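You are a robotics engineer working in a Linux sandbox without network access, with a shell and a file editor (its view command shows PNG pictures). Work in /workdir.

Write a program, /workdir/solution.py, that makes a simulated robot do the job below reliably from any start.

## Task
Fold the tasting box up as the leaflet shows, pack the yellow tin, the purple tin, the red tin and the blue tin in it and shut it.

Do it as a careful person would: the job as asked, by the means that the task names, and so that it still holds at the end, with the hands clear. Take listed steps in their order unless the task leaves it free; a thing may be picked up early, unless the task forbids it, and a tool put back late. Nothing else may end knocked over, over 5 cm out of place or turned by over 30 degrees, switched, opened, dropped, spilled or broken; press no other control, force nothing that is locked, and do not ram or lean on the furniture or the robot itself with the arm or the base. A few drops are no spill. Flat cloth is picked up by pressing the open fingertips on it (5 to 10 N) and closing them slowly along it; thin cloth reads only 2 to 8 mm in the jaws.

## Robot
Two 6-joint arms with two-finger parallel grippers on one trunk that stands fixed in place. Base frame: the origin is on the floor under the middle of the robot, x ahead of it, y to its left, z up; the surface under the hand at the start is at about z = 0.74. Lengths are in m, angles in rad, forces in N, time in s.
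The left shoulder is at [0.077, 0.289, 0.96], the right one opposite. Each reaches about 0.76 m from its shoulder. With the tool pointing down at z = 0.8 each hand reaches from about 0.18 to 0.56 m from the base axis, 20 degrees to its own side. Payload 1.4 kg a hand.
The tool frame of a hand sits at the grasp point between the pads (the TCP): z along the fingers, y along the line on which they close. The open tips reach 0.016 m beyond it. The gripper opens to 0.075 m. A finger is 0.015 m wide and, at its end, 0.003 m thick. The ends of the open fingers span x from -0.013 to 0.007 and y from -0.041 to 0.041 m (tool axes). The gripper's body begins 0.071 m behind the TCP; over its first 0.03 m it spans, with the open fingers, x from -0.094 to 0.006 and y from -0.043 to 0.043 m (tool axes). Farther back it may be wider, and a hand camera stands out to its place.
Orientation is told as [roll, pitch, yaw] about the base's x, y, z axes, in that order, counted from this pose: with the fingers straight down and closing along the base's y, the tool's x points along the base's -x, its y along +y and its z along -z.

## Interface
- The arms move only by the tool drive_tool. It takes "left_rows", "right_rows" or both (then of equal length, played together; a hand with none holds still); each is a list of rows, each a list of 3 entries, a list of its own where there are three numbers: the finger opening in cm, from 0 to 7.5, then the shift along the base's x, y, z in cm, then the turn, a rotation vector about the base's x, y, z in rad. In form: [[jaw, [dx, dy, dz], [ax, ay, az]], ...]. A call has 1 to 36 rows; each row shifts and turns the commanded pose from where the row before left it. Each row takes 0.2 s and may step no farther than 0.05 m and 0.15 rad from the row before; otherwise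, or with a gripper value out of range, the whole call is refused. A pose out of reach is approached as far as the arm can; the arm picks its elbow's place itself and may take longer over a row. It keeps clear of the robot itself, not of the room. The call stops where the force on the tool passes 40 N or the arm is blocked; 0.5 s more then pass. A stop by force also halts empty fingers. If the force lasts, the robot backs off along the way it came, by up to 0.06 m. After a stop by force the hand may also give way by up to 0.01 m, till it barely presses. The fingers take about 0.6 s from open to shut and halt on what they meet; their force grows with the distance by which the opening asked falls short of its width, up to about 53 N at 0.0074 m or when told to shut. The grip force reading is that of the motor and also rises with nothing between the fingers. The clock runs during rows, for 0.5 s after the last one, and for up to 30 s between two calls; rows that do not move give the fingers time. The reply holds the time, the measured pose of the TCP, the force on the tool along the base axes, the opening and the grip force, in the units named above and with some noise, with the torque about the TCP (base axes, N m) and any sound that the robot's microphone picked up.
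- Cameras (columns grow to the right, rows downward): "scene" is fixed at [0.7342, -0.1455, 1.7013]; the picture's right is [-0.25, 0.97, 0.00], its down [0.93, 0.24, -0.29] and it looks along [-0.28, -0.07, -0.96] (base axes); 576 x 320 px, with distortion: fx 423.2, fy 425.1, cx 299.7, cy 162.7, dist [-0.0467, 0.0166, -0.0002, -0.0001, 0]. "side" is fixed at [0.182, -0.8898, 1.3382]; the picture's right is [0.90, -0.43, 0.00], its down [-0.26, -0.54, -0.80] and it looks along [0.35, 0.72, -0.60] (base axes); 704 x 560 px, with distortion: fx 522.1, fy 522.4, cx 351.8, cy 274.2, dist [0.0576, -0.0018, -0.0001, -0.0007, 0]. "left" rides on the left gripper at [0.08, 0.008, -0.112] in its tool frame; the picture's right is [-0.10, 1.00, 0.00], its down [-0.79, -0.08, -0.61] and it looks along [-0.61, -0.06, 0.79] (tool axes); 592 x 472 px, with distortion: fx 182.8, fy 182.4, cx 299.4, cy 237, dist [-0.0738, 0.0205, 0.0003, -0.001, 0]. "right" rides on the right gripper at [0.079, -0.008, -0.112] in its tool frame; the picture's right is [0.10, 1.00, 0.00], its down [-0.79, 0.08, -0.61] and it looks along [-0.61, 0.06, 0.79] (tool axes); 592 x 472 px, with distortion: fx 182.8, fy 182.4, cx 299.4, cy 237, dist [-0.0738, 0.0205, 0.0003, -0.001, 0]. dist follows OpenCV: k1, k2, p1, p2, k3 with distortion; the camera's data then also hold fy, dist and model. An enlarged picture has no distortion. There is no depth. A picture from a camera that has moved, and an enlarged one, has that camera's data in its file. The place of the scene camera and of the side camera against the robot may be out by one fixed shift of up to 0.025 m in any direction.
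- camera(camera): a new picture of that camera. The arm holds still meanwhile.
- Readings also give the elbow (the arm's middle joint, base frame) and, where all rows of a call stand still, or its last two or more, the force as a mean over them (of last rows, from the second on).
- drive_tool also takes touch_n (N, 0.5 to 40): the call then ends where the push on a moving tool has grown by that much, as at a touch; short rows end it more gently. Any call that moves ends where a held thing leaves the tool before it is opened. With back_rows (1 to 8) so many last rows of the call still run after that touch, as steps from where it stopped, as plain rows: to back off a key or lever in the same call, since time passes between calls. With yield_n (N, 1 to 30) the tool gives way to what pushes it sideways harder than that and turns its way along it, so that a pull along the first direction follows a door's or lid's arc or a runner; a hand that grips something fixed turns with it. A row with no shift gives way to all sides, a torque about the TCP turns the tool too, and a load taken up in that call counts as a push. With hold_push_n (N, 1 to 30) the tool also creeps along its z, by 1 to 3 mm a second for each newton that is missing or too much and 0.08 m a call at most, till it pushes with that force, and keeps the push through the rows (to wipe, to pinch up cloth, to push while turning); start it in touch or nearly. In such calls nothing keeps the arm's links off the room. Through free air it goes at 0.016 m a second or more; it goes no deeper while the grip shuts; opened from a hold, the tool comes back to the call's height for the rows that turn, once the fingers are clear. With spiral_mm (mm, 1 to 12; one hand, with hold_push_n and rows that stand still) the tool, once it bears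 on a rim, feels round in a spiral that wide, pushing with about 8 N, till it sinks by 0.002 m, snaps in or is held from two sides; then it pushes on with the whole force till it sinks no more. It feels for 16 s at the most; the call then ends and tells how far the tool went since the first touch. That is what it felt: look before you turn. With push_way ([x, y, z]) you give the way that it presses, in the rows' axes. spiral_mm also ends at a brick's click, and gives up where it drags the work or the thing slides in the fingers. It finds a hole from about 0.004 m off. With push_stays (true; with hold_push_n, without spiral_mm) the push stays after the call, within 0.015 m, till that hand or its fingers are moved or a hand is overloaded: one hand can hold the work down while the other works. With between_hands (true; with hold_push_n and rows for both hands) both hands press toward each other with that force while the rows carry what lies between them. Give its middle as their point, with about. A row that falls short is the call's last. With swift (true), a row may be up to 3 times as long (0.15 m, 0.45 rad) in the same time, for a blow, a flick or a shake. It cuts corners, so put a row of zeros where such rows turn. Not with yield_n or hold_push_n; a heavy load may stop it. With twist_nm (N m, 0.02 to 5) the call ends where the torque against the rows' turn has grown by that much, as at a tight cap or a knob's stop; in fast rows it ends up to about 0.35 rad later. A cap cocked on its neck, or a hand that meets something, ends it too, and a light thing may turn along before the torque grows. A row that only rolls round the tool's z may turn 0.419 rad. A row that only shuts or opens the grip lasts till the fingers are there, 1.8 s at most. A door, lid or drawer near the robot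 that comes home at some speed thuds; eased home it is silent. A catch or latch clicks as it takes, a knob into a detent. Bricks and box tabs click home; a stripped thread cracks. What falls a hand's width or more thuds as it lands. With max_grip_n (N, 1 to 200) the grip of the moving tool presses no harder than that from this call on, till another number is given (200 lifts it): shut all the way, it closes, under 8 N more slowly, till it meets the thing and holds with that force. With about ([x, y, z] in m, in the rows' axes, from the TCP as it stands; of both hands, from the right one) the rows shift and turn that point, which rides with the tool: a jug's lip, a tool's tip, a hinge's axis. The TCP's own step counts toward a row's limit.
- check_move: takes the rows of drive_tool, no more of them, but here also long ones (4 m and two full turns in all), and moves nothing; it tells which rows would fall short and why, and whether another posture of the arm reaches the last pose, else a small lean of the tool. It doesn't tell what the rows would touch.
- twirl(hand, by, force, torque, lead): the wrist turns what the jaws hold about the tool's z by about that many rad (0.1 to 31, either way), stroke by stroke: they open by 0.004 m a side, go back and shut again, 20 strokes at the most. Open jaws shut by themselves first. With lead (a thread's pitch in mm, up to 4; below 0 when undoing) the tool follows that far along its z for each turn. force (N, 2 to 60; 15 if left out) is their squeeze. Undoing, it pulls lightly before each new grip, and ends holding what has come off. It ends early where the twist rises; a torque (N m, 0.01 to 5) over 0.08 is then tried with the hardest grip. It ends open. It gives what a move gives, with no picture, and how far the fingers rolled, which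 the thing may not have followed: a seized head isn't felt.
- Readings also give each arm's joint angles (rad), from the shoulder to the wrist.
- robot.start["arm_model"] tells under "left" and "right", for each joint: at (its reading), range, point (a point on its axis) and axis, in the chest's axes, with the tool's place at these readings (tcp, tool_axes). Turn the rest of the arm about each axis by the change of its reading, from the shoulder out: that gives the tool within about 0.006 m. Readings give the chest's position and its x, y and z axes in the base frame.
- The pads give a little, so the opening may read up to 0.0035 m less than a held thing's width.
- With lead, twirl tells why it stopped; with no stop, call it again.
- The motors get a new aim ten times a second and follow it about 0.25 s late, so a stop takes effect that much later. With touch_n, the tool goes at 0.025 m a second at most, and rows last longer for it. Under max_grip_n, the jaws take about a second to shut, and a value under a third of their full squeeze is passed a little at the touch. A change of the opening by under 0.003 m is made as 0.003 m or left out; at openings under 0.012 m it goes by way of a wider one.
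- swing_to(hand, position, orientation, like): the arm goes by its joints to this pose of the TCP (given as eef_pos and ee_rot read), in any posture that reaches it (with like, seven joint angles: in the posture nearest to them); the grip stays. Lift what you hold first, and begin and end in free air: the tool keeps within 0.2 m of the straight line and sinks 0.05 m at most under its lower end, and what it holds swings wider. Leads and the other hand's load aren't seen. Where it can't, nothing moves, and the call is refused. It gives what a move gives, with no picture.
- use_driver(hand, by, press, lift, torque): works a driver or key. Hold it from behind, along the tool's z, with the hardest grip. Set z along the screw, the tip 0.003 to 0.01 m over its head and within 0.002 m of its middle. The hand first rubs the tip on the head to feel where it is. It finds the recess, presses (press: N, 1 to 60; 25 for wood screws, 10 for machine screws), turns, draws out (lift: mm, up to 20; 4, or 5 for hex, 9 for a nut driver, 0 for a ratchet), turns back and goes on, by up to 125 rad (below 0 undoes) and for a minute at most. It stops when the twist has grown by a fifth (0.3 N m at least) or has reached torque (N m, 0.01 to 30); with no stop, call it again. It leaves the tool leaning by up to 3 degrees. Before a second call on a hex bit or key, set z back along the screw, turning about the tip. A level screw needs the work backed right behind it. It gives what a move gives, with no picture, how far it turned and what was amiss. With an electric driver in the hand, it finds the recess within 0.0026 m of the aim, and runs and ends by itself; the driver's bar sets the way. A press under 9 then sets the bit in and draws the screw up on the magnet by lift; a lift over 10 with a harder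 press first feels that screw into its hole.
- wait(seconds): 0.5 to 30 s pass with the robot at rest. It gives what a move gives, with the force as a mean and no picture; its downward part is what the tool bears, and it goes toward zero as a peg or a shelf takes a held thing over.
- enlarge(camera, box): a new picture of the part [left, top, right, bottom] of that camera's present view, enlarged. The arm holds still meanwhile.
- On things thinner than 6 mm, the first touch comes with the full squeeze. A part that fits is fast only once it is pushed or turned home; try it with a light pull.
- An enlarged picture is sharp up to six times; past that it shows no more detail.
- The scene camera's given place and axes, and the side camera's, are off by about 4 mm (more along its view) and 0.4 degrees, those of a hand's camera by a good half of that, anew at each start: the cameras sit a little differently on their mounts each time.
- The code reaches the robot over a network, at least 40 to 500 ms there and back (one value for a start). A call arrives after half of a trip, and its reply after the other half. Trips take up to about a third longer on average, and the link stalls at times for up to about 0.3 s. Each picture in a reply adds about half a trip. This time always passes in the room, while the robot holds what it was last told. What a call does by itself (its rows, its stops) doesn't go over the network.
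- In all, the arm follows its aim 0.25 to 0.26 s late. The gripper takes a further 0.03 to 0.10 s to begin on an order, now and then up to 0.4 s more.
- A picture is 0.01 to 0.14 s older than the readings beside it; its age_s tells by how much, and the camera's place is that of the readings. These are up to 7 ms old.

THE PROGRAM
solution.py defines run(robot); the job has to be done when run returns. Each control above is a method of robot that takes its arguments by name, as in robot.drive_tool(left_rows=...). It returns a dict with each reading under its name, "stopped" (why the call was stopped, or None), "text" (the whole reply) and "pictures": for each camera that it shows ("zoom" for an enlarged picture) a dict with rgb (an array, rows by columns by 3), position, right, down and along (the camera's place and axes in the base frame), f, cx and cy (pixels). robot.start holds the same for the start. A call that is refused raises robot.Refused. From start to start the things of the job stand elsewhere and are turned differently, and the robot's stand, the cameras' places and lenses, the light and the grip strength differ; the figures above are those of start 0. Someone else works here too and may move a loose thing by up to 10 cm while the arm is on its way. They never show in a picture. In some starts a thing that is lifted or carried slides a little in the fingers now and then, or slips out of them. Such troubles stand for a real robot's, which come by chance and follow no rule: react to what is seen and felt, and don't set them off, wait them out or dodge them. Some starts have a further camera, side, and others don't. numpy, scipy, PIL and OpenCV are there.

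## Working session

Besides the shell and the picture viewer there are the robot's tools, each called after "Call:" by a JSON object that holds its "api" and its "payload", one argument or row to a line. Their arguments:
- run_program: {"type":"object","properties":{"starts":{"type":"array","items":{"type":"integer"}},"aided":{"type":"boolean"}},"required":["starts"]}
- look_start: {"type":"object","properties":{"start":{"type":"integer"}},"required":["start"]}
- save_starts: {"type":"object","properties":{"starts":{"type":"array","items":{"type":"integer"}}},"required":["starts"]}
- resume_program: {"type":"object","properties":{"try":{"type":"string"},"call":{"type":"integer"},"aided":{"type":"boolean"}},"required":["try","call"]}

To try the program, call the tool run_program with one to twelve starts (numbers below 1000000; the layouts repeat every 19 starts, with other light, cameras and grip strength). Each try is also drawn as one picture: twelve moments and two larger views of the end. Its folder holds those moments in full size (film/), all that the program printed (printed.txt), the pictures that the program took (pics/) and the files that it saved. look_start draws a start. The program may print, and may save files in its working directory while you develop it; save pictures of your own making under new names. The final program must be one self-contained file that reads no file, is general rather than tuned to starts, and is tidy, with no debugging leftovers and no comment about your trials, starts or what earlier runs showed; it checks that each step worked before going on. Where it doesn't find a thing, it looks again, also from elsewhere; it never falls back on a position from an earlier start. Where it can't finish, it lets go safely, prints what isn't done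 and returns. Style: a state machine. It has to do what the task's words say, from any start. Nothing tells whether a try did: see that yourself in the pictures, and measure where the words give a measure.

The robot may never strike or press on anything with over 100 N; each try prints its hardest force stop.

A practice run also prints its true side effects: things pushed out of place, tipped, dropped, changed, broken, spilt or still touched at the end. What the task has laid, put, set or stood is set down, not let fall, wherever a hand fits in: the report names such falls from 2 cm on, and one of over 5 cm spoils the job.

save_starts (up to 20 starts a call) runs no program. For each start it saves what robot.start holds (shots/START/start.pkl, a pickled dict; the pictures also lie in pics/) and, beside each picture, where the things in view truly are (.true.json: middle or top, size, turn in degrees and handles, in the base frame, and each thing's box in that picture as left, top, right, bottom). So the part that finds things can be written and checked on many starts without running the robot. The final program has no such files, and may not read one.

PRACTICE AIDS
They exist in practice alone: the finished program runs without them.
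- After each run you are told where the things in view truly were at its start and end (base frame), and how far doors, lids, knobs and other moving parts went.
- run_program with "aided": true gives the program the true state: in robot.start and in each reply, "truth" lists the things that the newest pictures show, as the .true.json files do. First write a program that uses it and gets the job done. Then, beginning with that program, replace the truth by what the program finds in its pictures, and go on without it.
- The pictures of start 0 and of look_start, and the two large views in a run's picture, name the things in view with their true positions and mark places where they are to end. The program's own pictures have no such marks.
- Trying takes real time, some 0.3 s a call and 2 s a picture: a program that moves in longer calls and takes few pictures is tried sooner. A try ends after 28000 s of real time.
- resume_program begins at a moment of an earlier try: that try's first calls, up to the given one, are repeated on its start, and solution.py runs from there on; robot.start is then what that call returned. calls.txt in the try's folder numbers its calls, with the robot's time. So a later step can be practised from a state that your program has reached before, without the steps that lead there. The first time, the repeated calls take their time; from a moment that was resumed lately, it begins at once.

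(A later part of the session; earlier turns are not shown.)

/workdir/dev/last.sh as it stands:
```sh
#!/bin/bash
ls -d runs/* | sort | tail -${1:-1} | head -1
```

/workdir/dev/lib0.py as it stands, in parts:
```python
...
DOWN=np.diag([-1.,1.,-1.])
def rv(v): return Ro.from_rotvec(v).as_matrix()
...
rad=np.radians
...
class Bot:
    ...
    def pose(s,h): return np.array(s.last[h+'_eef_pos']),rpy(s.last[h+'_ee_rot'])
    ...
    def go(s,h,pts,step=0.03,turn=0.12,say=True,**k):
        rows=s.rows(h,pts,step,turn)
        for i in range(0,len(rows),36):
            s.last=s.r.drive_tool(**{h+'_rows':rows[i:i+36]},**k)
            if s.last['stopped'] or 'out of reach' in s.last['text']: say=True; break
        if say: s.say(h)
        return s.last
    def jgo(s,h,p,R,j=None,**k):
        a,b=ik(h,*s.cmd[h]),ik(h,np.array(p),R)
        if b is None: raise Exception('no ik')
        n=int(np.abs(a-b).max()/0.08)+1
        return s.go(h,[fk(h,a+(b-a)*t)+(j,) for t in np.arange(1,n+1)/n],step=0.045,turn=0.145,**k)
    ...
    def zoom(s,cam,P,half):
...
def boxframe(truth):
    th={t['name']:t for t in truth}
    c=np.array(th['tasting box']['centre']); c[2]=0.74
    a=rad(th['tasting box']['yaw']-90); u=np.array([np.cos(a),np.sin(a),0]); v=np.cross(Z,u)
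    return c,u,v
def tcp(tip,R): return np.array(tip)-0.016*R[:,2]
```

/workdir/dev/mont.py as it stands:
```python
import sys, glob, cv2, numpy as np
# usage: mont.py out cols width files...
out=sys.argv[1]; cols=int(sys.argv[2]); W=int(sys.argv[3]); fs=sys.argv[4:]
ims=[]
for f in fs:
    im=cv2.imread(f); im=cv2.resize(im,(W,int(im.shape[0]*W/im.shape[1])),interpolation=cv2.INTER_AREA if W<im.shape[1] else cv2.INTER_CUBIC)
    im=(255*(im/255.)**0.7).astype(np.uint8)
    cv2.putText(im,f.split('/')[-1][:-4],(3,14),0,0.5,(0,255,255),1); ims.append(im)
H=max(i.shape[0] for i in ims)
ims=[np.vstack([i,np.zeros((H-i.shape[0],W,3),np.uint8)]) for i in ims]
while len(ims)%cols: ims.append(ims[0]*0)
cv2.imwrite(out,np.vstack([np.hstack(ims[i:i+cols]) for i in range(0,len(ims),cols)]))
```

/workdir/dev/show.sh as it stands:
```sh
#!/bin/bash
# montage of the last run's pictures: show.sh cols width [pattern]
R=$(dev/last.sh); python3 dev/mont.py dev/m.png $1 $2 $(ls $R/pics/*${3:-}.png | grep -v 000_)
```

Call:
{"api": "run_program", "payload": {
  "starts": [14],
  "aided": true
}}

```text
start 14: the program ran to its end; ended at 35 s after 25 calls; force stops 0; side effects: tasting box is still touched; picture: runs/006_start14/film.png
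truly, at the start (base frame, m): tasting box middle [0.311, -0.061, 0.741], turned 169.0 degrees; tin middle [0.237, 0.182, 0.756], turned 109.0 degrees; tasting box inside top [0.311, -0.063, 0.743], turned 169.0 degrees; tin middle [0.337, 0.193, 0.756], turned 121.0 degrees; tin middle [0.447, 0.299, 0.756], turned 118.0 degrees; tin middle [0.488, 0.197, 0.756], turned 111.0 degrees; tasting box right side middle [0.207, -0.04, 0.741], turned to -0.0 degrees (shut 90.0, open 0.0); tasting box back wall middle [0.29, -0.166, 0.741], turned to -0.0 degrees (shut 90.0, open 0.0); tasting box right back ear middle [0.186, -0.144, 0.741], turned to 0.0 degrees (shut 90.0, open 0.0); tasting box front wall middle [0.332, 0.044, 0.741], turned to -0.0 degrees (shut 90.0, open 0.0); tasting box right front ear middle [0.228, 0.065, 0.741], turned to -0.0 degrees (shut 90.0, open 0.0); tasting box wall top middle [0.338, 0.071, 0.741], turned to -0.0 degrees (shut 90.0, open 0.0); tasting box left side middle [0.416, -0.082, 0.741], turned to -0.0 degrees (shut 90.0, open 0.0); tasting box inner wall middle [0.343, 0.099, 0.741], turned to 0.0 degrees (shut 90.0, open 0.0); tasting box left back ear middle [0.395, -0.186, 0.741], turned to 0.0 degrees (shut 90.0, open 0.0); tasting box left front ear middle [0.437, 0.023, 0.741], turned to -0.0 degrees (shut 90.0, open 0.0)
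truly, at the end (base frame, m): tasting box middle [0.312, -0.06, 0.741], turned 169.0 degrees; tin middle [0.237, 0.182, 0.756], turned 109.0 degrees; tasting box inside top [0.311, -0.062, 0.743], turned 169.0 degrees; tin middle [0.337, 0.193, 0.756], turned 121.0 degrees; tin middle [0.447, 0.299, 0.756], turned 118.0 degrees; tin middle [0.488, 0.197, 0.756], turned 111.0 degrees; tasting box back wall middle [0.291, -0.165, 0.741], turned to 0.0 degrees (shut 90.0, open 0.0); tasting box left side middle [0.416, -0.081, 0.742], turned to 1.2 degrees (shut 90.0, open 0.0); tasting box left front ear middle [0.437, 0.025, 0.742], turned to -0.0 degrees (shut 90.0, open 0.0); tasting box left back ear middle [0.396, -0.185, 0.742], turned to 0.0 degrees (shut 90.0, open 0.0); tasting box right back ear middle [0.187, -0.144, 0.742], turned to 0.0 degrees (shut 90.0, open 0.0); tasting box right side middle [0.207, -0.039, 0.742], turned to 0.0 degrees (shut 90.0, open 0.0); tasting box front wall middle [0.332, 0.045, 0.742], turned to -0.0 degrees (shut 90.0, open 0.0); tasting box wall top middle [0.338, 0.072, 0.742], turned to -0.0 degrees (shut 90.0, open 0.0); tasting box lid middle [0.271, -0.264, 0.741], turned to -0.0 degrees (shut 90.0, open 0.0); tasting box inner wall middle [0.343, 0.1, 0.742], turned to -0.0 degrees (shut 90.0, open 0.0)
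truly, parts that move: tasting box right side turns from 90 (shut) to 0 (open) degrees: -0 at the start, -0 to -0 on the way, 0 at the end; tasting box back wall turns from 90 (shut) to 0 (open) degrees: -0 at the start, -0 to -0 on the way, 0 at the end; tasting box right back ear turns from 90 (shut) to 0 (open) degrees: 0 at the start, 0 to 0 on the way, 0 at the end; tasting box front wall turns from 90 (shut) to 0 (open) degrees: -0 at the start, -0 to -0 on the way, -0 at the end; tasting box right front ear turns from 90 (shut) to 0 (open) degrees: -0 at the start, -0 to -0 on the way, -0 at the end; tasting box wall top turns from 90 (shut) to 0 (open) degrees: -0 at the start, -0 to -0 on the way, -0 at the end; tasting box left side turns from 90 (shut) to 0 (open) degrees: -0 at the start, -0 to 1.2 on the way, 1.2 at the end; tasting box inner wall turns from 90 (shut) to 0 (open) degrees: 0 at the start, 0 to 0 on the way, -0 at the end
r t8 [ 0.3007 -0.1213  0.7596] err [ 1.5  0.3 10.1] F [-4.1, -2.2, 12.5] gap 0.0 
l t16 [ 0.467  -0.0527  0.7589] err [1.7 0.8 7.4] F [-1.0, 2.1, 1.6] gap 0.0 
l t17 [ 0.467  -0.0527  0.7594] err [1.7 0.8 1.5] F [-0.3, 0.0, 0.8] gap 0.0 
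   TRUE [[0.311, -0.061, 0.741], 169.0, 0] {}
l t18 [ 0.4668 -0.0527  0.7594] err [4.5 0.3 1.5] F [1.1, 0.7, 0.6] gap 0.0 
l t19 [ 0.4664 -0.0528  0.7597] err [ 7.  -0.4  1.8] F [1.3, -1.0, 1.5] gap 0.0 
l t20 [ 0.4655 -0.0528  0.7594] err [ 9.1 -1.   1.5] F [2.6, -1.2, 0.5] gap 0.0 
l t22 [ 0.4636 -0.0532  0.7595] err [10.1 -2.   1.6] F [2.9, -1.2, 0.4] gap 0.0 
l t23 [ 0.4605 -0.0525  0.7595] err [10.  -1.8  1.6] F [2.0, -0.8, -0.5] gap 0.0 
l t24 [ 0.4586 -0.0517  0.7596] err [11.  -1.6  1.7] F [2.6, -1.2, 0.9] gap 0.0 
l t25 [ 0.4557 -0.0515  0.7595] err [11.1 -2.   1.6] F [2.9, -0.6, 1.1] gap 0.0 
l t26 [ 0.4553 -0.0515  0.7594] err [13.6 -2.5  1.5] F [2.7, -0.4, 0.2] gap 0.0 
   TRUE [[0.312, -0.061, 0.741], 169.0, 0] {}
l t28 [ 0.4511 -0.0477  0.765 ] err [10.1  1.1 -1.6] F [1.9, -0.8, -0.9] gap 0.0 
   TRUE [[0.312, -0.06, 0.741], 169.0, 0] {'ls': 1.2}
l t30 [ 0.4418 -0.0468  0.7696] err [ 3.1  1.6 -5.4] F [1.0, -0.1, -0.8] gap 0.0 
   TRUE [[0.312, -0.06, 0.741], 169.0, 0] {'ls': 1.2}
l t32 [ 0.4349 -0.045   0.7868] err [ 4.7  1.7 -3.2] F [1.8, -0.8, -0.9] gap 0.0 
   TRUE [[0.312, -0.06, 0.741], 169.0, 0] {'ls': 1.2}
l t34 [ 0.419  -0.0426  0.7983] err [ 1.8  1.6 -2.9] F [1.7, 0.0, -0.3] gap 0.0 
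   TRUE [[0.312, -0.06, 0.741], 169.0, 0] {'ls': 1.2}
```

```bash
cd /workdir; R=$(dev/last.sh); cut -c1-200 $R/printed.txt | head -8; dev/show.sh 3 500
```

```text
r t8 [ 0.3007 -0.1213  0.7596] err [ 1.5  0.3 10.1] F [-4.1, -2.2, 12.5] gap 0.0 
l t16 [ 0.467  -0.0527  0.7589] err [1.7 0.8 7.4] F [-1.0, 2.1, 1.6] gap 0.0 
l t17 [ 0.467  -0.0527  0.7594] err [1.7 0.8 1.5] F [-0.3, 0.0, 0.8] gap 0.0 
   TRUE [[0.311, -0.061, 0.741], 169.0, 0] {}
l t18 [ 0.4668 -0.0527  0.7594] err [4.5 0.3 1.5] F [1.1, 0.7, 0.6] gap 0.0 
l t19 [ 0.4664 -0.0528  0.7597] err [ 7.  -0.4  1.8] F [1.3, -1.0, 1.5] gap 0.0 
l t20 [ 0.4655 -0.0528  0.7594] err [ 9.1 -1.   1.5] F [2.6, -1.2, 0.5] gap 0.0 
l t22 [ 0.4636 -0.0532  0.7595] err [10.1 -2.   1.6] F [2.9, -1.2, 0.4] gap 0.0 
```

View /workdir/dev/m.png

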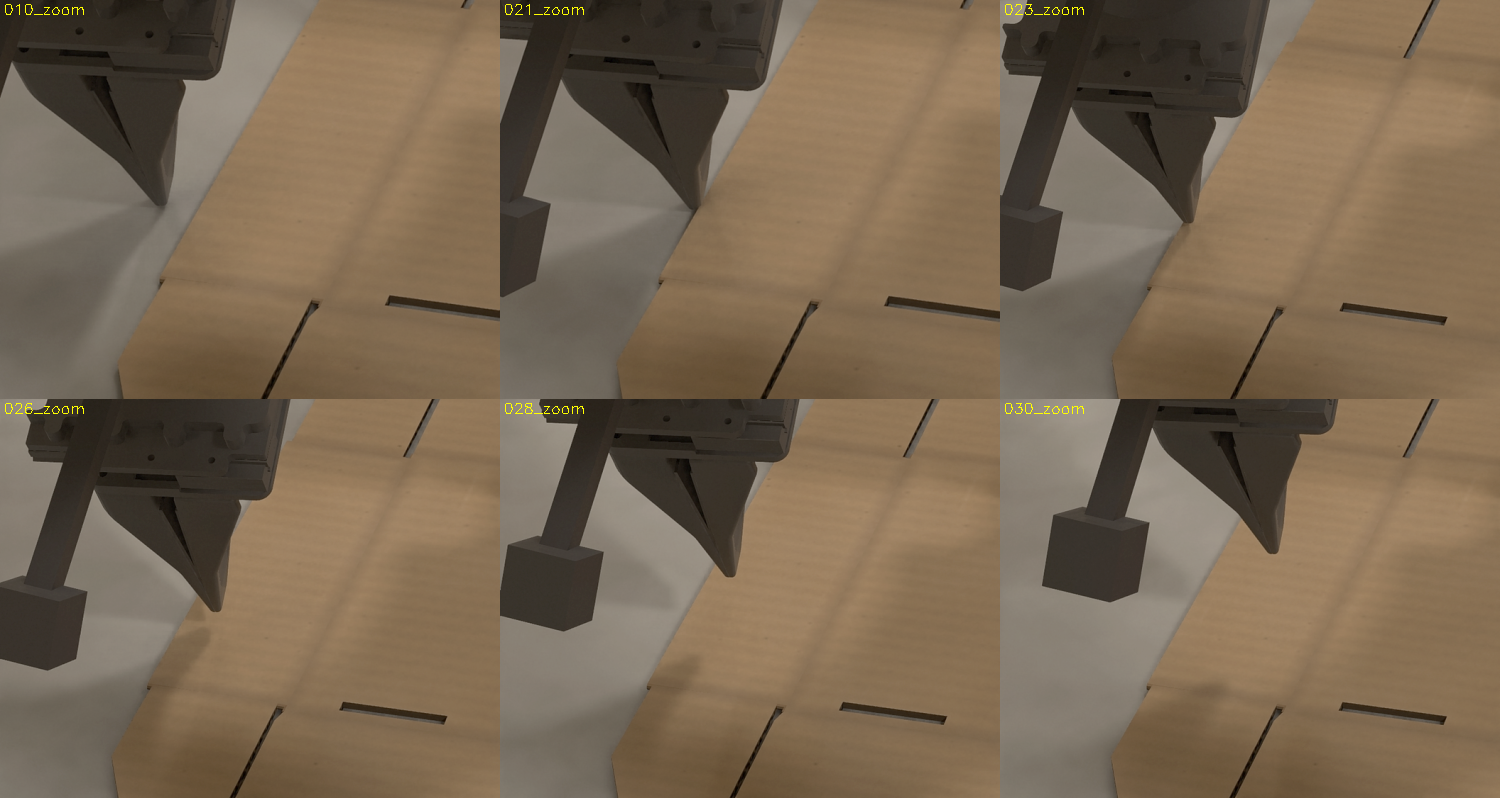

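```bash
cd /workdir; cat > dev/e2.py <<'EOF'
def run(robot):
    b=Bot(robot)
    c,u,v=boxframe(robot.start['truth'])
    B=lambda a,b_,w: c+(a*u+b_*v+w*Z)/1000
    yaw=np.arctan2(u[1],u[0])
    Rr=rv(rad(25)*-v)@rv(yaw*Z)@DOWN
    b.jgo('right',tcp(B(-55,0,80),Rr),Rr,0,say=False)
    b.go('right',[(tcp(B(-55,0,20),Rr),Rr,0)],say=False)
    b.go('right',[(tcp(B(-55,0,-5),Rr),Rr,0)],step=0.005)
    Rl=rv(rad(0)*u)@rv(rad(10)*v)@rv((yaw+np.pi)*Z)@DOWN
    b.jgo('left',tcp(B(30,-145,80),Rl),Rl,0,say=False)
    b.go('left',[(tcp(B(30,-145,20),Rl),Rl,0)],say=False)
    b.go('left',[(tcp(B(30,-145,-3),Rl),Rl,0)],step=0.005)
    p=b.pose('left')[0]; p0=b.cmd['left'][0].copy(); p0[2]=p[2]-0.001
    b.go('left',[(p0,Rl,0)]*2)
    for i in range(1,5):
        b.go('left',[(p0+v*0.010*i,Rl,0)],step=0.003)
    b.zoom('side',B(30,-131,10),0.06)
    p1=p0+v*0.04
    for a in(5,10,20,40,60):
        b.go('left',[(p1+v*0.05*(1-np.cos(rad(a)))+Z*0.05*np.sin(rad(a)),Rl,0)],step=0.002)
        b.zoom('side',B(30,-121,20),0.07)
EOF
cat dev/lib0.py dev/e2.py > solution.py
```

```text
(no output)
```

Call:
{"api": "run_program", "payload": {
  "starts": [14],
  "aided": true
}}

```text
start 14: the program crashed; ended at 8 s after 3 calls; force stops 0; side effects: tasting box is still touched; picture: runs/007_start14/film.png
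truly, at the start (base frame, m): tasting box middle [0.311, -0.061, 0.741], turned 169.0 degrees; tin middle [0.237, 0.182, 0.756], turned 109.0 degrees; tasting box inside top [0.311, -0.063, 0.743], turned 169.0 degrees; tin middle [0.337, 0.193, 0.756], turned 121.0 degrees; tin middle [0.447, 0.299, 0.756], turned 118.0 degrees; tin middle [0.488, 0.197, 0.756], turned 111.0 degrees; tasting box right side middle [0.207, -0.04, 0.741], turned to -0.0 degrees (shut 90.0, open 0.0); tasting box back wall middle [0.29, -0.166, 0.741], turned to -0.0 degrees (shut 90.0, open 0.0); tasting box right back ear middle [0.186, -0.144, 0.741], turned to 0.0 degrees (shut 90.0, open 0.0); tasting box front wall middle [0.332, 0.044, 0.741], turned to -0.0 degrees (shut 90.0, open 0.0); tasting box right front ear middle [0.228, 0.065, 0.741], turned to -0.0 degrees (shut 90.0, open 0.0); tasting box wall top middle [0.338, 0.071, 0.741], turned to -0.0 degrees (shut 90.0, open 0.0); tasting box left side middle [0.416, -0.082, 0.741], turned to -0.0 degrees (shut 90.0, open 0.0); tasting box inner wall middle [0.343, 0.099, 0.741], turned to 0.0 degrees (shut 90.0, open 0.0); tasting box left back ear middle [0.395, -0.186, 0.741], turned to 0.0 degrees (shut 90.0, open 0.0); tasting box left front ear middle [0.437, 0.023, 0.741], turned to -0.0 degrees (shut 90.0, open 0.0)
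truly, at the end (base frame, m): tasting box middle [0.311, -0.061, 0.741], turned 169.0 degrees; tin middle [0.237, 0.182, 0.756], turned 109.0 degrees; tasting box inside top [0.311, -0.063, 0.743], turned 169.0 degrees; tin middle [0.337, 0.193, 0.756], turned 121.0 degrees; tin middle [0.447, 0.299, 0.756], turned 118.0 degrees; tin middle [0.488, 0.197, 0.756], turned 111.0 degrees; tasting box back wall middle [0.29, -0.166, 0.741], turned to 0.0 degrees (shut 90.0, open 0.0); tasting box left back ear middle [0.395, -0.186, 0.741], turned to 0.0 degrees (shut 90.0, open 0.0); tasting box right back ear middle [0.186, -0.144, 0.741], turned to 0.0 degrees (shut 90.0, open 0.0); tasting box left side middle [0.416, -0.082, 0.741], turned to 0.0 degrees (shut 90.0, open 0.0); tasting box right side middle [0.207, -0.04, 0.741], turned to 0.0 degrees (shut 90.0, open 0.0); tasting box lid middle [0.27, -0.265, 0.742], turned to -0.0 degrees (shut 90.0, open 0.0); tasting box front wall middle [0.332, 0.044, 0.742], turned to -0.0 degrees (shut 90.0, open 0.0); tasting box left lid wing middle [0.364, -0.287, 0.742], turned to 0.0 degrees (shut 90.0, open 0.0); tasting box right lid wing middle [0.175, -0.25, 0.742], turned to 0.0 degrees (shut 90.0, open 0.0); tasting box wall top middle [0.338, 0.071, 0.742], turned to -0.0 degrees (shut 90.0, open 0.0)
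truly, parts that move: tasting box right side turns from 90 (shut) to 0 (open) degrees: -0 at the start, -0 to -0 on the way, 0 at the end; tasting box back wall turns from 90 (shut) to 0 (open) degrees: -0 at the start, -0 to -0 on the way, 0 at the end; tasting box right back ear turns from 90 (shut) to 0 (open) degrees: 0 at the start, 0 to 0 on the way, 0 at the end; tasting box front wall turns from 90 (shut) to 0 (open) degrees: -0 at the start, -0 to -0 on the way, -0 at the end; tasting box right front ear turns from 90 (shut) to 0 (open) degrees: -0 at the start, -0 to -0 on the way, -0 at the end; tasting box wall top turns from 90 (shut) to 0 (open) degrees: -0 at the start, -0 to -0 on the way, -0 at the end; tasting box left side turns from 90 (shut) to 0 (open) degrees: -0 at the start, -0 to -0 on the way, 0 at the end; tasting box inner wall turns from 90 (shut) to 0 (open) degrees: 0 at the start, 0 to 0 on the way, 0 at the end
r t8 [ 0.3007 -0.1213  0.7596] err [ 1.5  0.3 10.1] F [-4.1, -2.2, 12.5] gap 0.0 
Traceback (most recent call last):
  File "solution.py", line 100, in run
    b.jgo('left',tcp(B(30,-145,80),Rl),Rl,0,say=False)
    ~~~~~^^^^^^^^^^^^^^^^^^^^^^^^^^^^^^^^^^^^^^^^^^^^^
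  File "solution.py", line 61, in jgo
    if b is None: raise Exception('no ik')
                  ^^^^^^^^^^^^^^^^^^^^^^^^
Exception: no ik
```

```bash
cd /workdir; dev/show.sh 3 500
```

```text
Traceback (most recent call last):
  File "/workdir/dev/mont.py", line 9, in <module>
    H=max(i.shape[0] for i in ims)
ValueError: max() iterable argument is empty
```

View /workdir/dev/m.png

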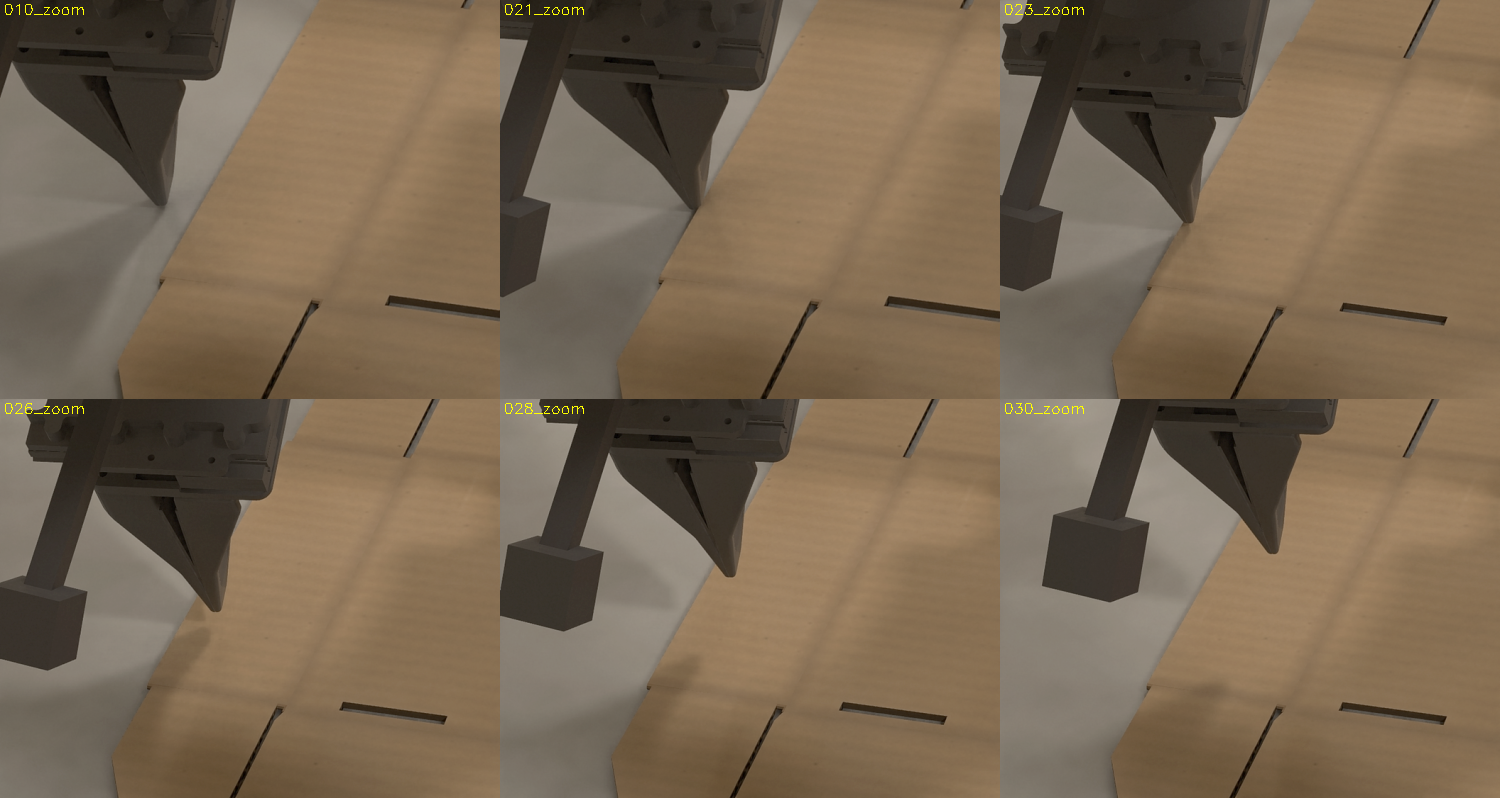

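```bash
cd /workdir; cat > dev/dry.py <<'EOF'
import sys, pickle, json, glob, numpy as np, runpy, io, contextlib
from scipy.spatial.transform import Rotation as Ro
class Fake:
    class Refused(Exception): pass
    def __init__(s,n):
        s.start=pickle.load(open(f'shots/{n}/start.pkl','rb'))
        th={}
        for f in glob.glob(f'shots/{n}/pics/*.true.json'):
            for t in json.load(open(f))['things']: th[t['name'],str(t.get('centre'))]=t
        s.start['truth']=list(th.values()); s.s=dict(s.start); s.n=0; s.p=0
    def drive_tool(s,left_rows=None,right_rows=None,**k):
        s.s=dict(s.s); s.n+=1
        for h,rows in(('left',left_rows),('right',right_rows)):
            if not rows: continue
            assert len(rows)<=36
            p=np.array(s.s[h+'_eef_pos']); R=Ro.from_euler('xyz',s.s[h+'_ee_rot'])
            for j,d,a in rows:
                assert 0<=j<=7.5 and np.linalg.norm(d)<=5 and np.linalg.norm(a)<=0.15,(j,d,a)
                p=p+np.array(d)/100; R=Ro.from_rotvec(a)*R
            s.s[h+'_eef_pos']=p.tolist(); s.s[h+'_ee_rot']=R.as_euler('xyz').tolist(); s.s[h+'_finger_gap']=j/100; n=len(rows)
        s.s['t']+=0.2*n+0.5; s.s['text']=''
        return s.s
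    def camera(s,camera): s.p+=1; return s.s
    def wait(s,seconds): return s.s
    def enlarge(s,camera,box): s.p+=1; r=dict(s.s); r['pictures']={'zoom':s.start['pictures'][camera]}; return r
f=Fake(int(sys.argv[1])); o=io.StringIO()
try:
    with contextlib.redirect_stdout(o): runpy.run_path('solution.py')['run'](f)
finally:
    L=[l for l in o.getvalue().split('\n') if l.startswith('!!')]; print('\n'.join(L[:12])); print('dry: calls',f.n,'pics',f.p,'t',round(f.s['t']))
EOF
sed -i 's/rv(rad(10)\*v)/rv(rad(20)*v)/; s/B(30,-145,80)/B(30,-145,50)/' dev/e2.py; cat dev/lib0.py dev/e2.py > solution.py; python3 dev/dry.py 14
```

```text
dry: calls 16 pics 6 t 28
```

Call:
{"api": "run_program", "payload": {
  "starts": [14],
  "aided": true
}}

```text
start 14: the program ran to its end; ended at 34 s after 22 calls; force stops 0; side effects: tasting box is still touched; picture: runs/008_start14/film.png
truly, at the start (base frame, m): tasting box middle [0.311, -0.061, 0.741], turned 169.0 degrees; tin middle [0.237, 0.182, 0.756], turned 109.0 degrees; tasting box inside top [0.311, -0.063, 0.743], turned 169.0 degrees; tin middle [0.337, 0.193, 0.756], turned 121.0 degrees; tin middle [0.447, 0.299, 0.756], turned 118.0 degrees; tin middle [0.488, 0.197, 0.756], turned 111.0 degrees; tasting box right side middle [0.207, -0.04, 0.741], turned to -0.0 degrees (shut 90.0, open 0.0); tasting box back wall middle [0.29, -0.166, 0.741], turned to -0.0 degrees (shut 90.0, open 0.0); tasting box right back ear middle [0.186, -0.144, 0.741], turned to 0.0 degrees (shut 90.0, open 0.0); tasting box front wall middle [0.332, 0.044, 0.741], turned to -0.0 degrees (shut 90.0, open 0.0); tasting box right front ear middle [0.228, 0.065, 0.741], turned to -0.0 degrees (shut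 90.0, open 0.0); tasting box wall top middle [0.338, 0.071, 0.741], turned to -0.0 degrees (shut 90.0, open 0.0); tasting box left side middle [0.416, -0.082, 0.741], turned to -0.0 degrees (shut 90.0, open 0.0); tasting box inner wall middle [0.343, 0.099, 0.741], turned to 0.0 degrees (shut 90.0, open 0.0); tasting box left back ear middle [0.395, -0.186, 0.741], turned to 0.0 degrees (shut 90.0, open 0.0); tasting box left front ear middle [0.437, 0.023, 0.741], turned to -0.0 degrees (shut 90.0, open 0.0)
truly, at the end (base frame, m): tasting box middle [0.309, -0.059, 0.741], turned 170.0 degrees; tin middle [0.237, 0.182, 0.756], turned 109.0 degrees; tasting box inside top [0.308, -0.06, 0.743], turned 170.0 degrees; tin middle [0.337, 0.193, 0.756], turned 121.0 degrees; tin middle [0.447, 0.299, 0.756], turned 118.0 degrees; tin middle [0.488, 0.197, 0.756], turned 111.0 degrees; tasting box back wall middle [0.291, -0.164, 0.741], turned to 0.0 degrees (shut 90.0, open 0.0); tasting box left side middle [0.414, -0.076, 0.741], turned to 0.0 degrees (shut 90.0, open 0.0); tasting box left front ear middle [0.432, 0.03, 0.742], turned to 0.0 degrees (shut 90.0, open 0.0); tasting box left back ear middle [0.396, -0.181, 0.742], turned to 0.0 degrees (shut 90.0, open 0.0); tasting box front wall middle [0.326, 0.047, 0.742], turned to 0.0 degrees (shut 90.0, open 0.0); tasting box right back ear middle [0.186, -0.146, 0.742], turned to 0.0 degrees (shut 90.0, open 0.0); tasting box right side middle [0.203, -0.041, 0.742], turned to 0.0 degrees (shut 90.0, open 0.0); tasting box wall top middle [0.331, 0.075, 0.742], turned to -0.0 degrees (shut 90.0, open 0.0); tasting box lid middle [0.274, -0.264, 0.741], turned to -0.0 degrees (shut 90.0, open 0.0); tasting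 box inner wall middle [0.336, 0.102, 0.742], turned to -0.0 degrees (shut 90.0, open 0.0)
truly, parts that move: tasting box right side turns from 90 (shut) to 0 (open) degrees: -0 at the start, -0 to -0 on the way, 0 at the end; tasting box back wall turns from 90 (shut) to 0 (open) degrees: -0 at the start, -0 to -0 on the way, 0 at the end; tasting box right back ear turns from 90 (shut) to 0 (open) degrees: 0 at the start, 0 to 0 on the way, 0 at the end; tasting box front wall turns from 90 (shut) to 0 (open) degrees: -0 at the start, -0 to -0 on the way, 0 at the end; tasting box right front ear turns from 90 (shut) to 0 (open) degrees: -0 at the start, -0 to -0 on the way, -0 at the end; tasting box wall top turns from 90 (shut) to 0 (open) degrees: -0 at the start, -0 to -0 on the way, -0 at the end; tasting box left side turns from 90 (shut) to 0 (open) degrees: -0 at the start, -0 to 1.8 on the way, 0 at the end; tasting box inner wall turns from 90 (shut) to 0 (open) degrees: 0 at the start, 0 to 0 on the way, -0 at the end
r t8 [ 0.3008 -0.1214  0.7596] err [ 1.6  0.2 10.1] F [-4.1, -2.1, 12.1] gap 0.0 
l t15 [ 0.4611 -0.0527  0.7591] err [1.  1.1 7.1] F [-2.3, 2.9, 1.4] gap 0.0 
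l t16 [ 0.4609 -0.0529  0.7602] err [0.8 0.9 2.1] F [-0.7, 1.5, -0.2] gap 0.0 
l t18 [ 0.4582 -0.0529  0.7603] err [ 7.9 -1.   2.2] F [3.9, -2.1, 0.0] gap 0.0 
l t19 [ 0.4546 -0.0522  0.76  ] err [14.1 -2.2  1.9] F [3.1, -1.9, -0.2] gap 0.0 
l t21 [ 0.4533 -0.0519  0.7613] err [22.6 -3.8  3.2] F [6.9, -1.4, -1.2] gap 0.0 
l t22 [ 0.4496 -0.0481  0.7628] err [28.8 -1.9  4.7] F [4.8, -0.5, -1.7] gap 0.0 
   TRUE [[0.309, -0.059, 0.741], 170.0, 0] {'ls': 1.8}
l t24 [ 0.4369 -0.0467  0.763 ] err [16.2 -0.5  0.5] F [3.1, -0.1, 4.5] gap 0.0 
   TRUE [[0.308, -0.059, 0.741], 170.0, 0] {}
l t26 [ 0.4246 -0.0437  0.7626] err [ 4.5  2.4 -4.2] F [-2.3, 3.2, -1.0] gap 0.0 
   TRUE [[0.308, -0.059, 0.741], 170.0, 0] {}
l t28 [ 0.4205 -0.0437  0.7714] err [ 2.6  1.9 -3.8] F [0.5, -1.0, -0.5] gap 0.0 
   TRUE [[0.308, -0.059, 0.741], 170.0, 0] {}
l t31 [ 0.4112 -0.0419  0.7869] err [ 1.8  2.1 -3.3] F [1.6, -0.5, -0.1] gap 0.0 
   TRUE [[0.309, -0.059, 0.741], 170.0, 0] {}
l t34 [ 0.3996 -0.0385  0.7953] err [ 3.3  2.9 -6.1] F [1.5, -1.5, -1.2] gap 0.0 
   TRUE [[0.309, -0.059, 0.741], 170.0, 0] {}
```

```bash
cd /workdir; dev/show.sh 3 500
```

```text
(no output)
```

View /workdir/dev/m.png

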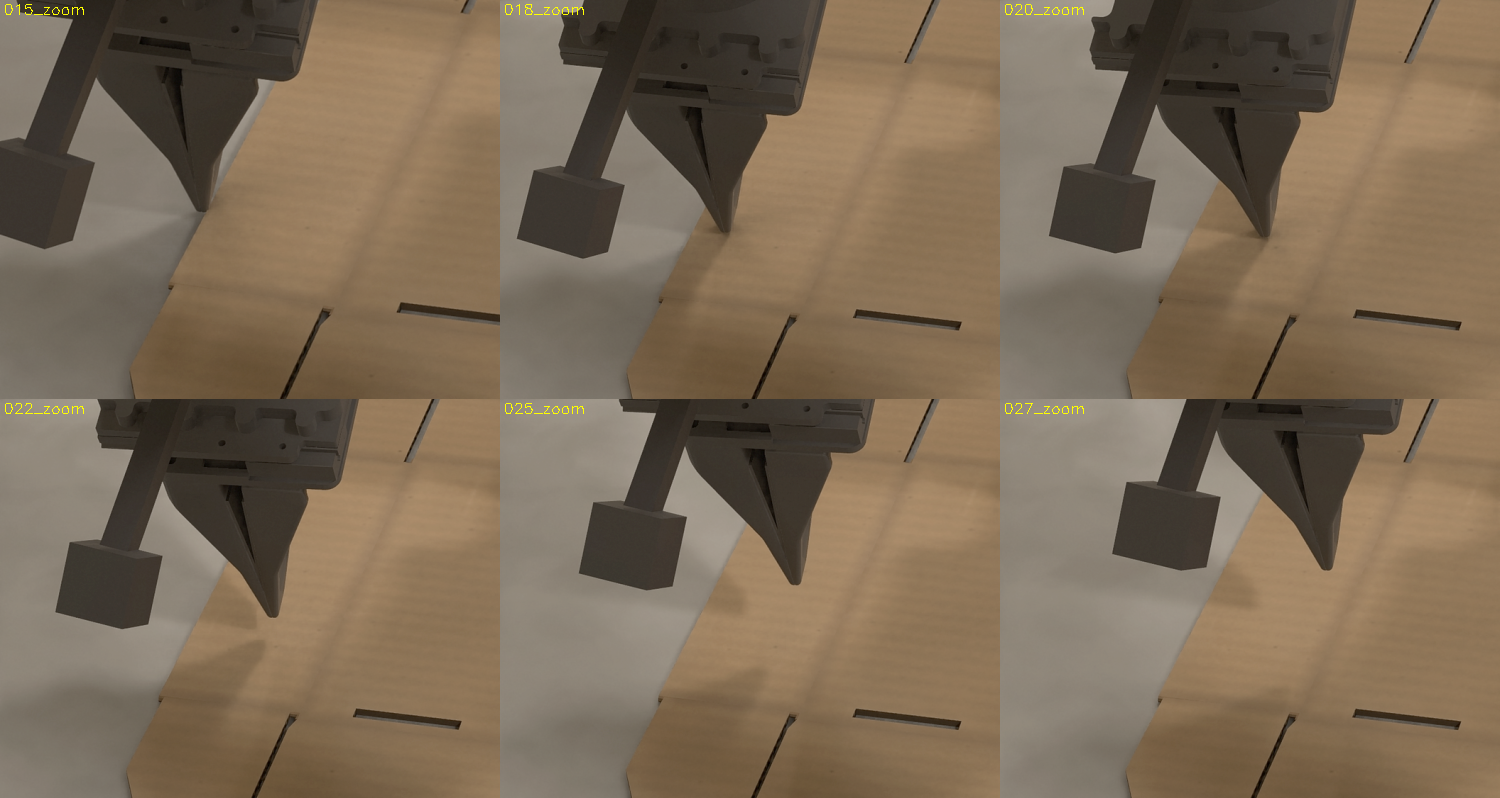

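```bash
cd /workdir; cat > dev/e2.py <<'EOF'
def run(robot):
    b=Bot(robot)
    c,u,v=boxframe(robot.start['truth'])
    B=lambda a,b_,w: c+(a*u+b_*v+w*Z)/1000
    yaw=np.arctan2(u[1],u[0])
    Rl=rv(rad(30)*v)@rv((yaw+np.pi)*Z)@DOWN
    b.jgo('right',[0.4,-0.25,0.9],rv(rad(70)*Z)@DOWN,say=False)
    b.jgo('left',tcp(B(15,60,80),Rl),Rl,0,say=False)
    b.go('left',[(tcp(B(15,60,20),Rl),Rl,0)],say=False)
    b.go('left',[(tcp(B(15,60,-7),Rl),Rl,0)],step=0.005)
    Rr=rv(rad(15)*u)@rv(rad(10)*-v)@rv(yaw*Z)@DOWN
    J=4.0
    print(Rr)
    off=Rr[:,1]*J/200*np.sign(Rr[:,1]@v)
    b.jgo('right',tcp(B(0,-145,40),Rr)+off,Rr,J,say=False)
    b.go('right',[(tcp(B(0,-145,20),Rr)+off,Rr)],say=False)
    b.go('right',[(tcp(B(0,-145,-4),Rr)+off,Rr)],step=0.005)
    p=b.pose('right')[0]; p0=b.cmd['right'][0].copy(); p0[2]=p[2]-0.001
    b.go('right',[(p0,Rr)]*2)
    for i in range(1,4):
        b.go('right',[(p0+v*0.010*i,Rr)],step=0.003)
    b.zoom('side',B(0,-131,10),0.06)
    p1=p0+v*0.03
    for a in(5,10,20,40,60):
        b.go('right',[(p1+v*0.05*(1-np.cos(rad(a)))+Z*0.05*np.sin(rad(a)),Rr)],step=0.002)
        b.zoom('side',B(0,-121,20),0.07)
EOF
cat dev/lib0.py dev/e2.py > solution.py; python3 dev/dry.py 14
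```

```text
dry: calls 16 pics 6 t 29
```

Call:
{"api": "run_program", "payload": {
  "starts": [14],
  "aided": true
}}

```text
start 14: the program ran to its end; ended at 35 s after 22 calls; force stops 0; side effects: tasting box is still touched; picture: runs/009_start14/film.png
truly, at the start (base frame, m): tasting box middle [0.311, -0.061, 0.741], turned 169.0 degrees; tin middle [0.237, 0.182, 0.756], turned 109.0 degrees; tasting box inside top [0.311, -0.063, 0.743], turned 169.0 degrees; tin middle [0.337, 0.193, 0.756], turned 121.0 degrees; tin middle [0.447, 0.299, 0.756], turned 118.0 degrees; tin middle [0.488, 0.197, 0.756], turned 111.0 degrees; tasting box right side middle [0.207, -0.04, 0.741], turned to -0.0 degrees (shut 90.0, open 0.0); tasting box back wall middle [0.29, -0.166, 0.741], turned to -0.0 degrees (shut 90.0, open 0.0); tasting box right back ear middle [0.186, -0.144, 0.741], turned to 0.0 degrees (shut 90.0, open 0.0); tasting box front wall middle [0.332, 0.044, 0.741], turned to -0.0 degrees (shut 90.0, open 0.0); tasting box right front ear middle [0.228, 0.065, 0.741], turned to -0.0 degrees (shut 90.0, open 0.0); tasting box wall top middle [0.338, 0.071, 0.741], turned to -0.0 degrees (shut 90.0, open 0.0); tasting box left side middle [0.416, -0.082, 0.741], turned to -0.0 degrees (shut 90.0, open 0.0); tasting box inner wall middle [0.343, 0.099, 0.741], turned to 0.0 degrees (shut 90.0, open 0.0); tasting box left back ear middle [0.395, -0.186, 0.741], turned to 0.0 degrees (shut 90.0, open 0.0); tasting box left front ear middle [0.437, 0.023, 0.741], turned to -0.0 degrees (shut 90.0, open 0.0)
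truly, at the end (base frame, m): tasting box middle [0.311, -0.062, 0.741], turned 169.0 degrees; tin middle [0.237, 0.182, 0.756], turned 109.0 degrees; tasting box inside top [0.311, -0.064, 0.743], turned 169.0 degrees; tin middle [0.337, 0.193, 0.756], turned 121.0 degrees; tin middle [0.447, 0.299, 0.756], turned 118.0 degrees; tin middle [0.488, 0.197, 0.756], turned 111.0 degrees; tasting box right side middle [0.207, -0.041, 0.742], turned to 0.0 degrees (shut 90.0, open 0.0); tasting box left side middle [0.416, -0.083, 0.742], turned to 1.4 degrees (shut 90.0, open 0.0); tasting box right front ear middle [0.228, 0.064, 0.742], turned to 0.0 degrees (shut 90.0, open 0.0); tasting box front wall middle [0.332, 0.043, 0.742], turned to 0.0 degrees (shut 90.0, open 0.0); tasting box left back ear middle [0.395, -0.187, 0.742], turned to 0.0 degrees (shut 90.0, open 0.0); tasting box wall top middle [0.338, 0.071, 0.742], turned to -0.0 degrees (shut 90.0, open 0.0); tasting box left front ear middle [0.437, 0.023, 0.742], turned to 0.0 degrees (shut 90.0, open 0.0); tasting box back wall middle [0.29, -0.167, 0.741], turned to 0.0 degrees (shut 90.0, open 0.0); tasting box right back ear middle [0.186, -0.145, 0.742], turned to 0.0 degrees (shut 90.0, open 0.0); tasting box inner wall middle [0.343, 0.098, 0.742], turned to -0.0 degrees (shut 90.0, open 0.0)
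truly, parts that move: tasting box right side turns from 90 (shut) to 0 (open) degrees: -0 at the start, -0 to -0 on the way, 0 at the end; tasting box back wall turns from 90 (shut) to 0 (open) degrees: -0 at the start, -0 to -0 on the way, 0 at the end; tasting box right back ear turns from 90 (shut) to 0 (open) degrees: 0 at the start, 0 to 0 on the way, 0 at the end; tasting box front wall turns from 90 (shut) to 0 (open) degrees: -0 at the start, -0 to -0 on the way, 0 at the end; tasting box right front ear turns from 90 (shut) to 0 (open) degrees: -0 at the start, -0 to -0 on the way, 0 at the end; tasting box wall top turns from 90 (shut) to 0 (open) degrees: -0 at the start, -0 to -0 on the way, -0 at the end; tasting box left side turns from 90 (shut) to 0 (open) degrees: -0 at the start, -0 to 1.4 on the way, 1.4 at the end; tasting box inner wall turns from 90 (shut) to 0 (open) degrees: 0 at the start, 0 to 0 on the way, -0 at the end
l t12 [ 0.2582 -0.0286  0.7602] err [ 1.7 -1.6 13.3] F [-1.1, 3.6, 10.6] gap 0.0 
[[-0.232  -0.9482 -0.2171]
 [-0.9581  0.1843  0.2191]
 [-0.1677  0.2588 -0.9513]]
r t17 [ 0.4398 -0.0886  0.7639] err [ 2.  -0.1  7.5] F [-0.7, -0.6, 3.2] gap 0.04 
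r t18 [ 0.4394 -0.0893  0.7644] err [ 1.6 -0.8  1.5] F [-1.3, -0.9, 0.7] gap 0.04 
r t20 [ 0.4353 -0.0879  0.7642] err [ 7.3 -1.3  1.3] F [-0.2, -1.1, 0.1] gap 0.04 
r t21 [ 0.4253 -0.0865  0.7641] err [ 7.1 -1.8  1.2] F [3.6, 0.7, 1.4] gap 0.04 
r t23 [ 0.4207 -0.0857  0.7639] err [12.3 -2.9  1. ] F [4.1, 0.3, -0.1] gap 0.04 
   TRUE [[0.311, -0.062, 0.741], 169.0, 0] {}
r t25 [ 0.4202 -0.0857  0.764 ] err [12.  -3.  -3.3] F [2.7, -0.8, -0.5] gap 0.0403 
   TRUE [[0.311, -0.062, 0.741], 169.0, 0] {}
r t26 [ 0.4204 -0.0861  0.7652] err [12.7 -3.5 -6.4] F [2.3, -1.1, -0.9] gap 0.0403 
   TRUE [[0.311, -0.062, 0.742], 169.0, 0] {'ls': 1.2}
r t28 [ 0.4075 -0.0853  0.7751] err [ 2.1 -3.1 -4.9] F [1.5, -0.2, -1.2] gap 0.04 
   TRUE [[0.311, -0.062, 0.741], 169.0, 0] {'ls': 1.4}
r t31 [ 0.3996 -0.0826  0.7923] err [ 2.7 -2.1 -2.7] F [4.4, 2.3, -1.2] gap 0.04 
   TRUE [[0.311, -0.062, 0.741], 169.0, 0] {'ls': 1.4}
r t34 [ 0.385  -0.0815  0.8032] err [ 1.1 -3.5 -3. ] F [1.0, -0.1, -0.8] gap 0.04 
   TRUE [[0.311, -0.062, 0.741], 169.0, 0] {'ls': 1.4}
```

```bash
cd /workdir; dev/show.sh 3 500
```

```text
(no output)
```

View /workdir/dev/m.png

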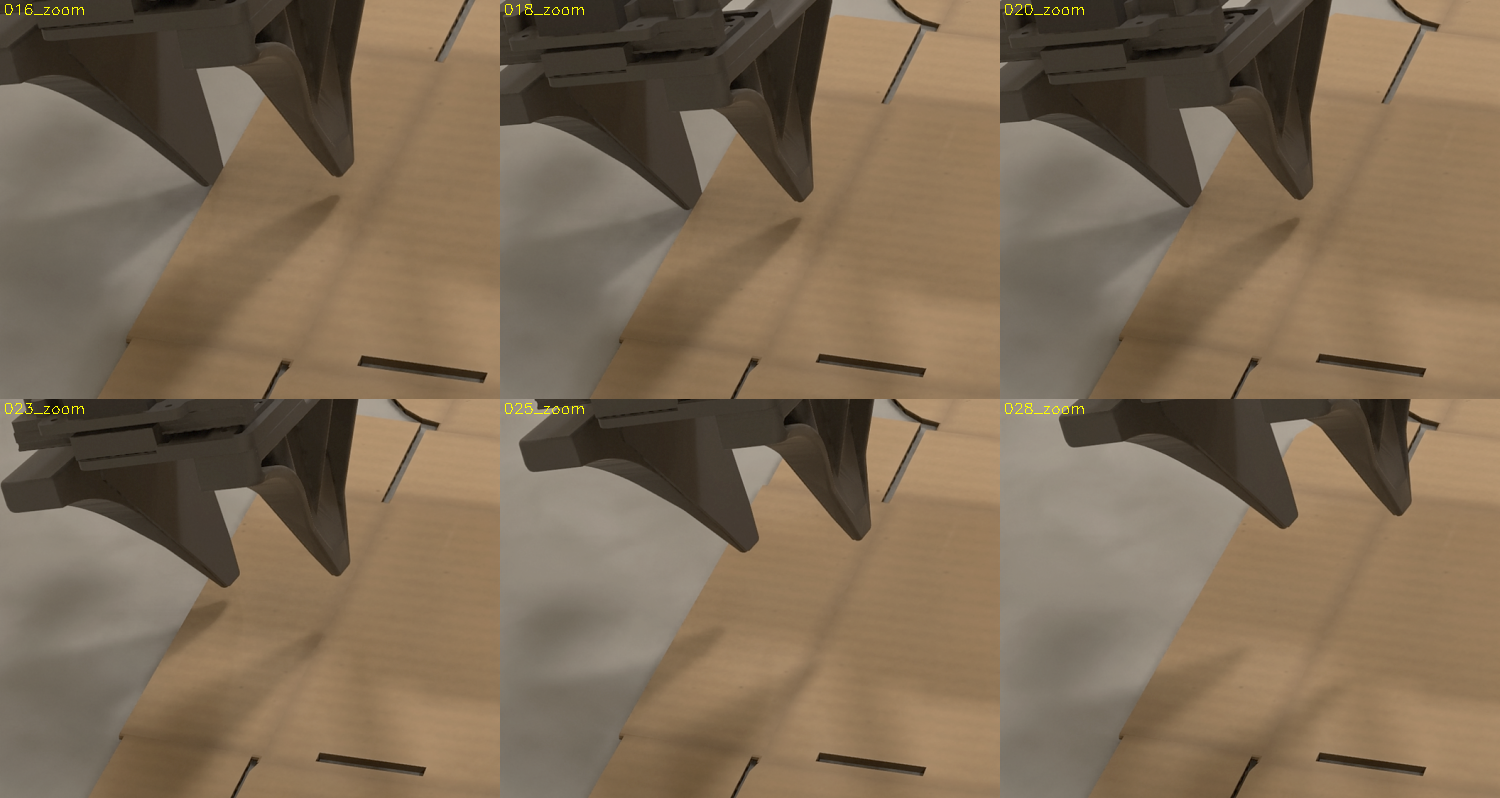

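```bash
cd /workdir; python3 - <<'EOF'
s=open('dev/e2.py').read()
s=s.replace("B(15,60,-7)","B(15,60,-15)")
i=s.index("    for i in range(1,4):")
s=s[:i]+'''    b.go('right',[(p0+v*0.030,Rr)],step=0.004)
    b.go('right',[(p0+v*0.048,Rr)],step=0.004)
    b.zoom('side',B(0,-131,10),0.05)
    p1=p0+v*0.048
    b.go('right',[(p1+Z*0.02,Rr)],step=0.004)
    b.zoom('side',B(0,-121,20),0.07)
    for a in(40,60):
        b.go('right',[(p1+v*0.05*(1-np.cos(rad(a)))+Z*0.05*np.sin(rad(a)),Rr)],step=0.004)
        b.zoom('side',B(0,-121,20),0.07)
'''
open('dev/e2.py','w').write(s)
EOF
cat dev/lib0.py dev/e2.py > solution.py; python3 dev/dry.py 14
```

```text
dry: calls 13 pics 4 t 25
```

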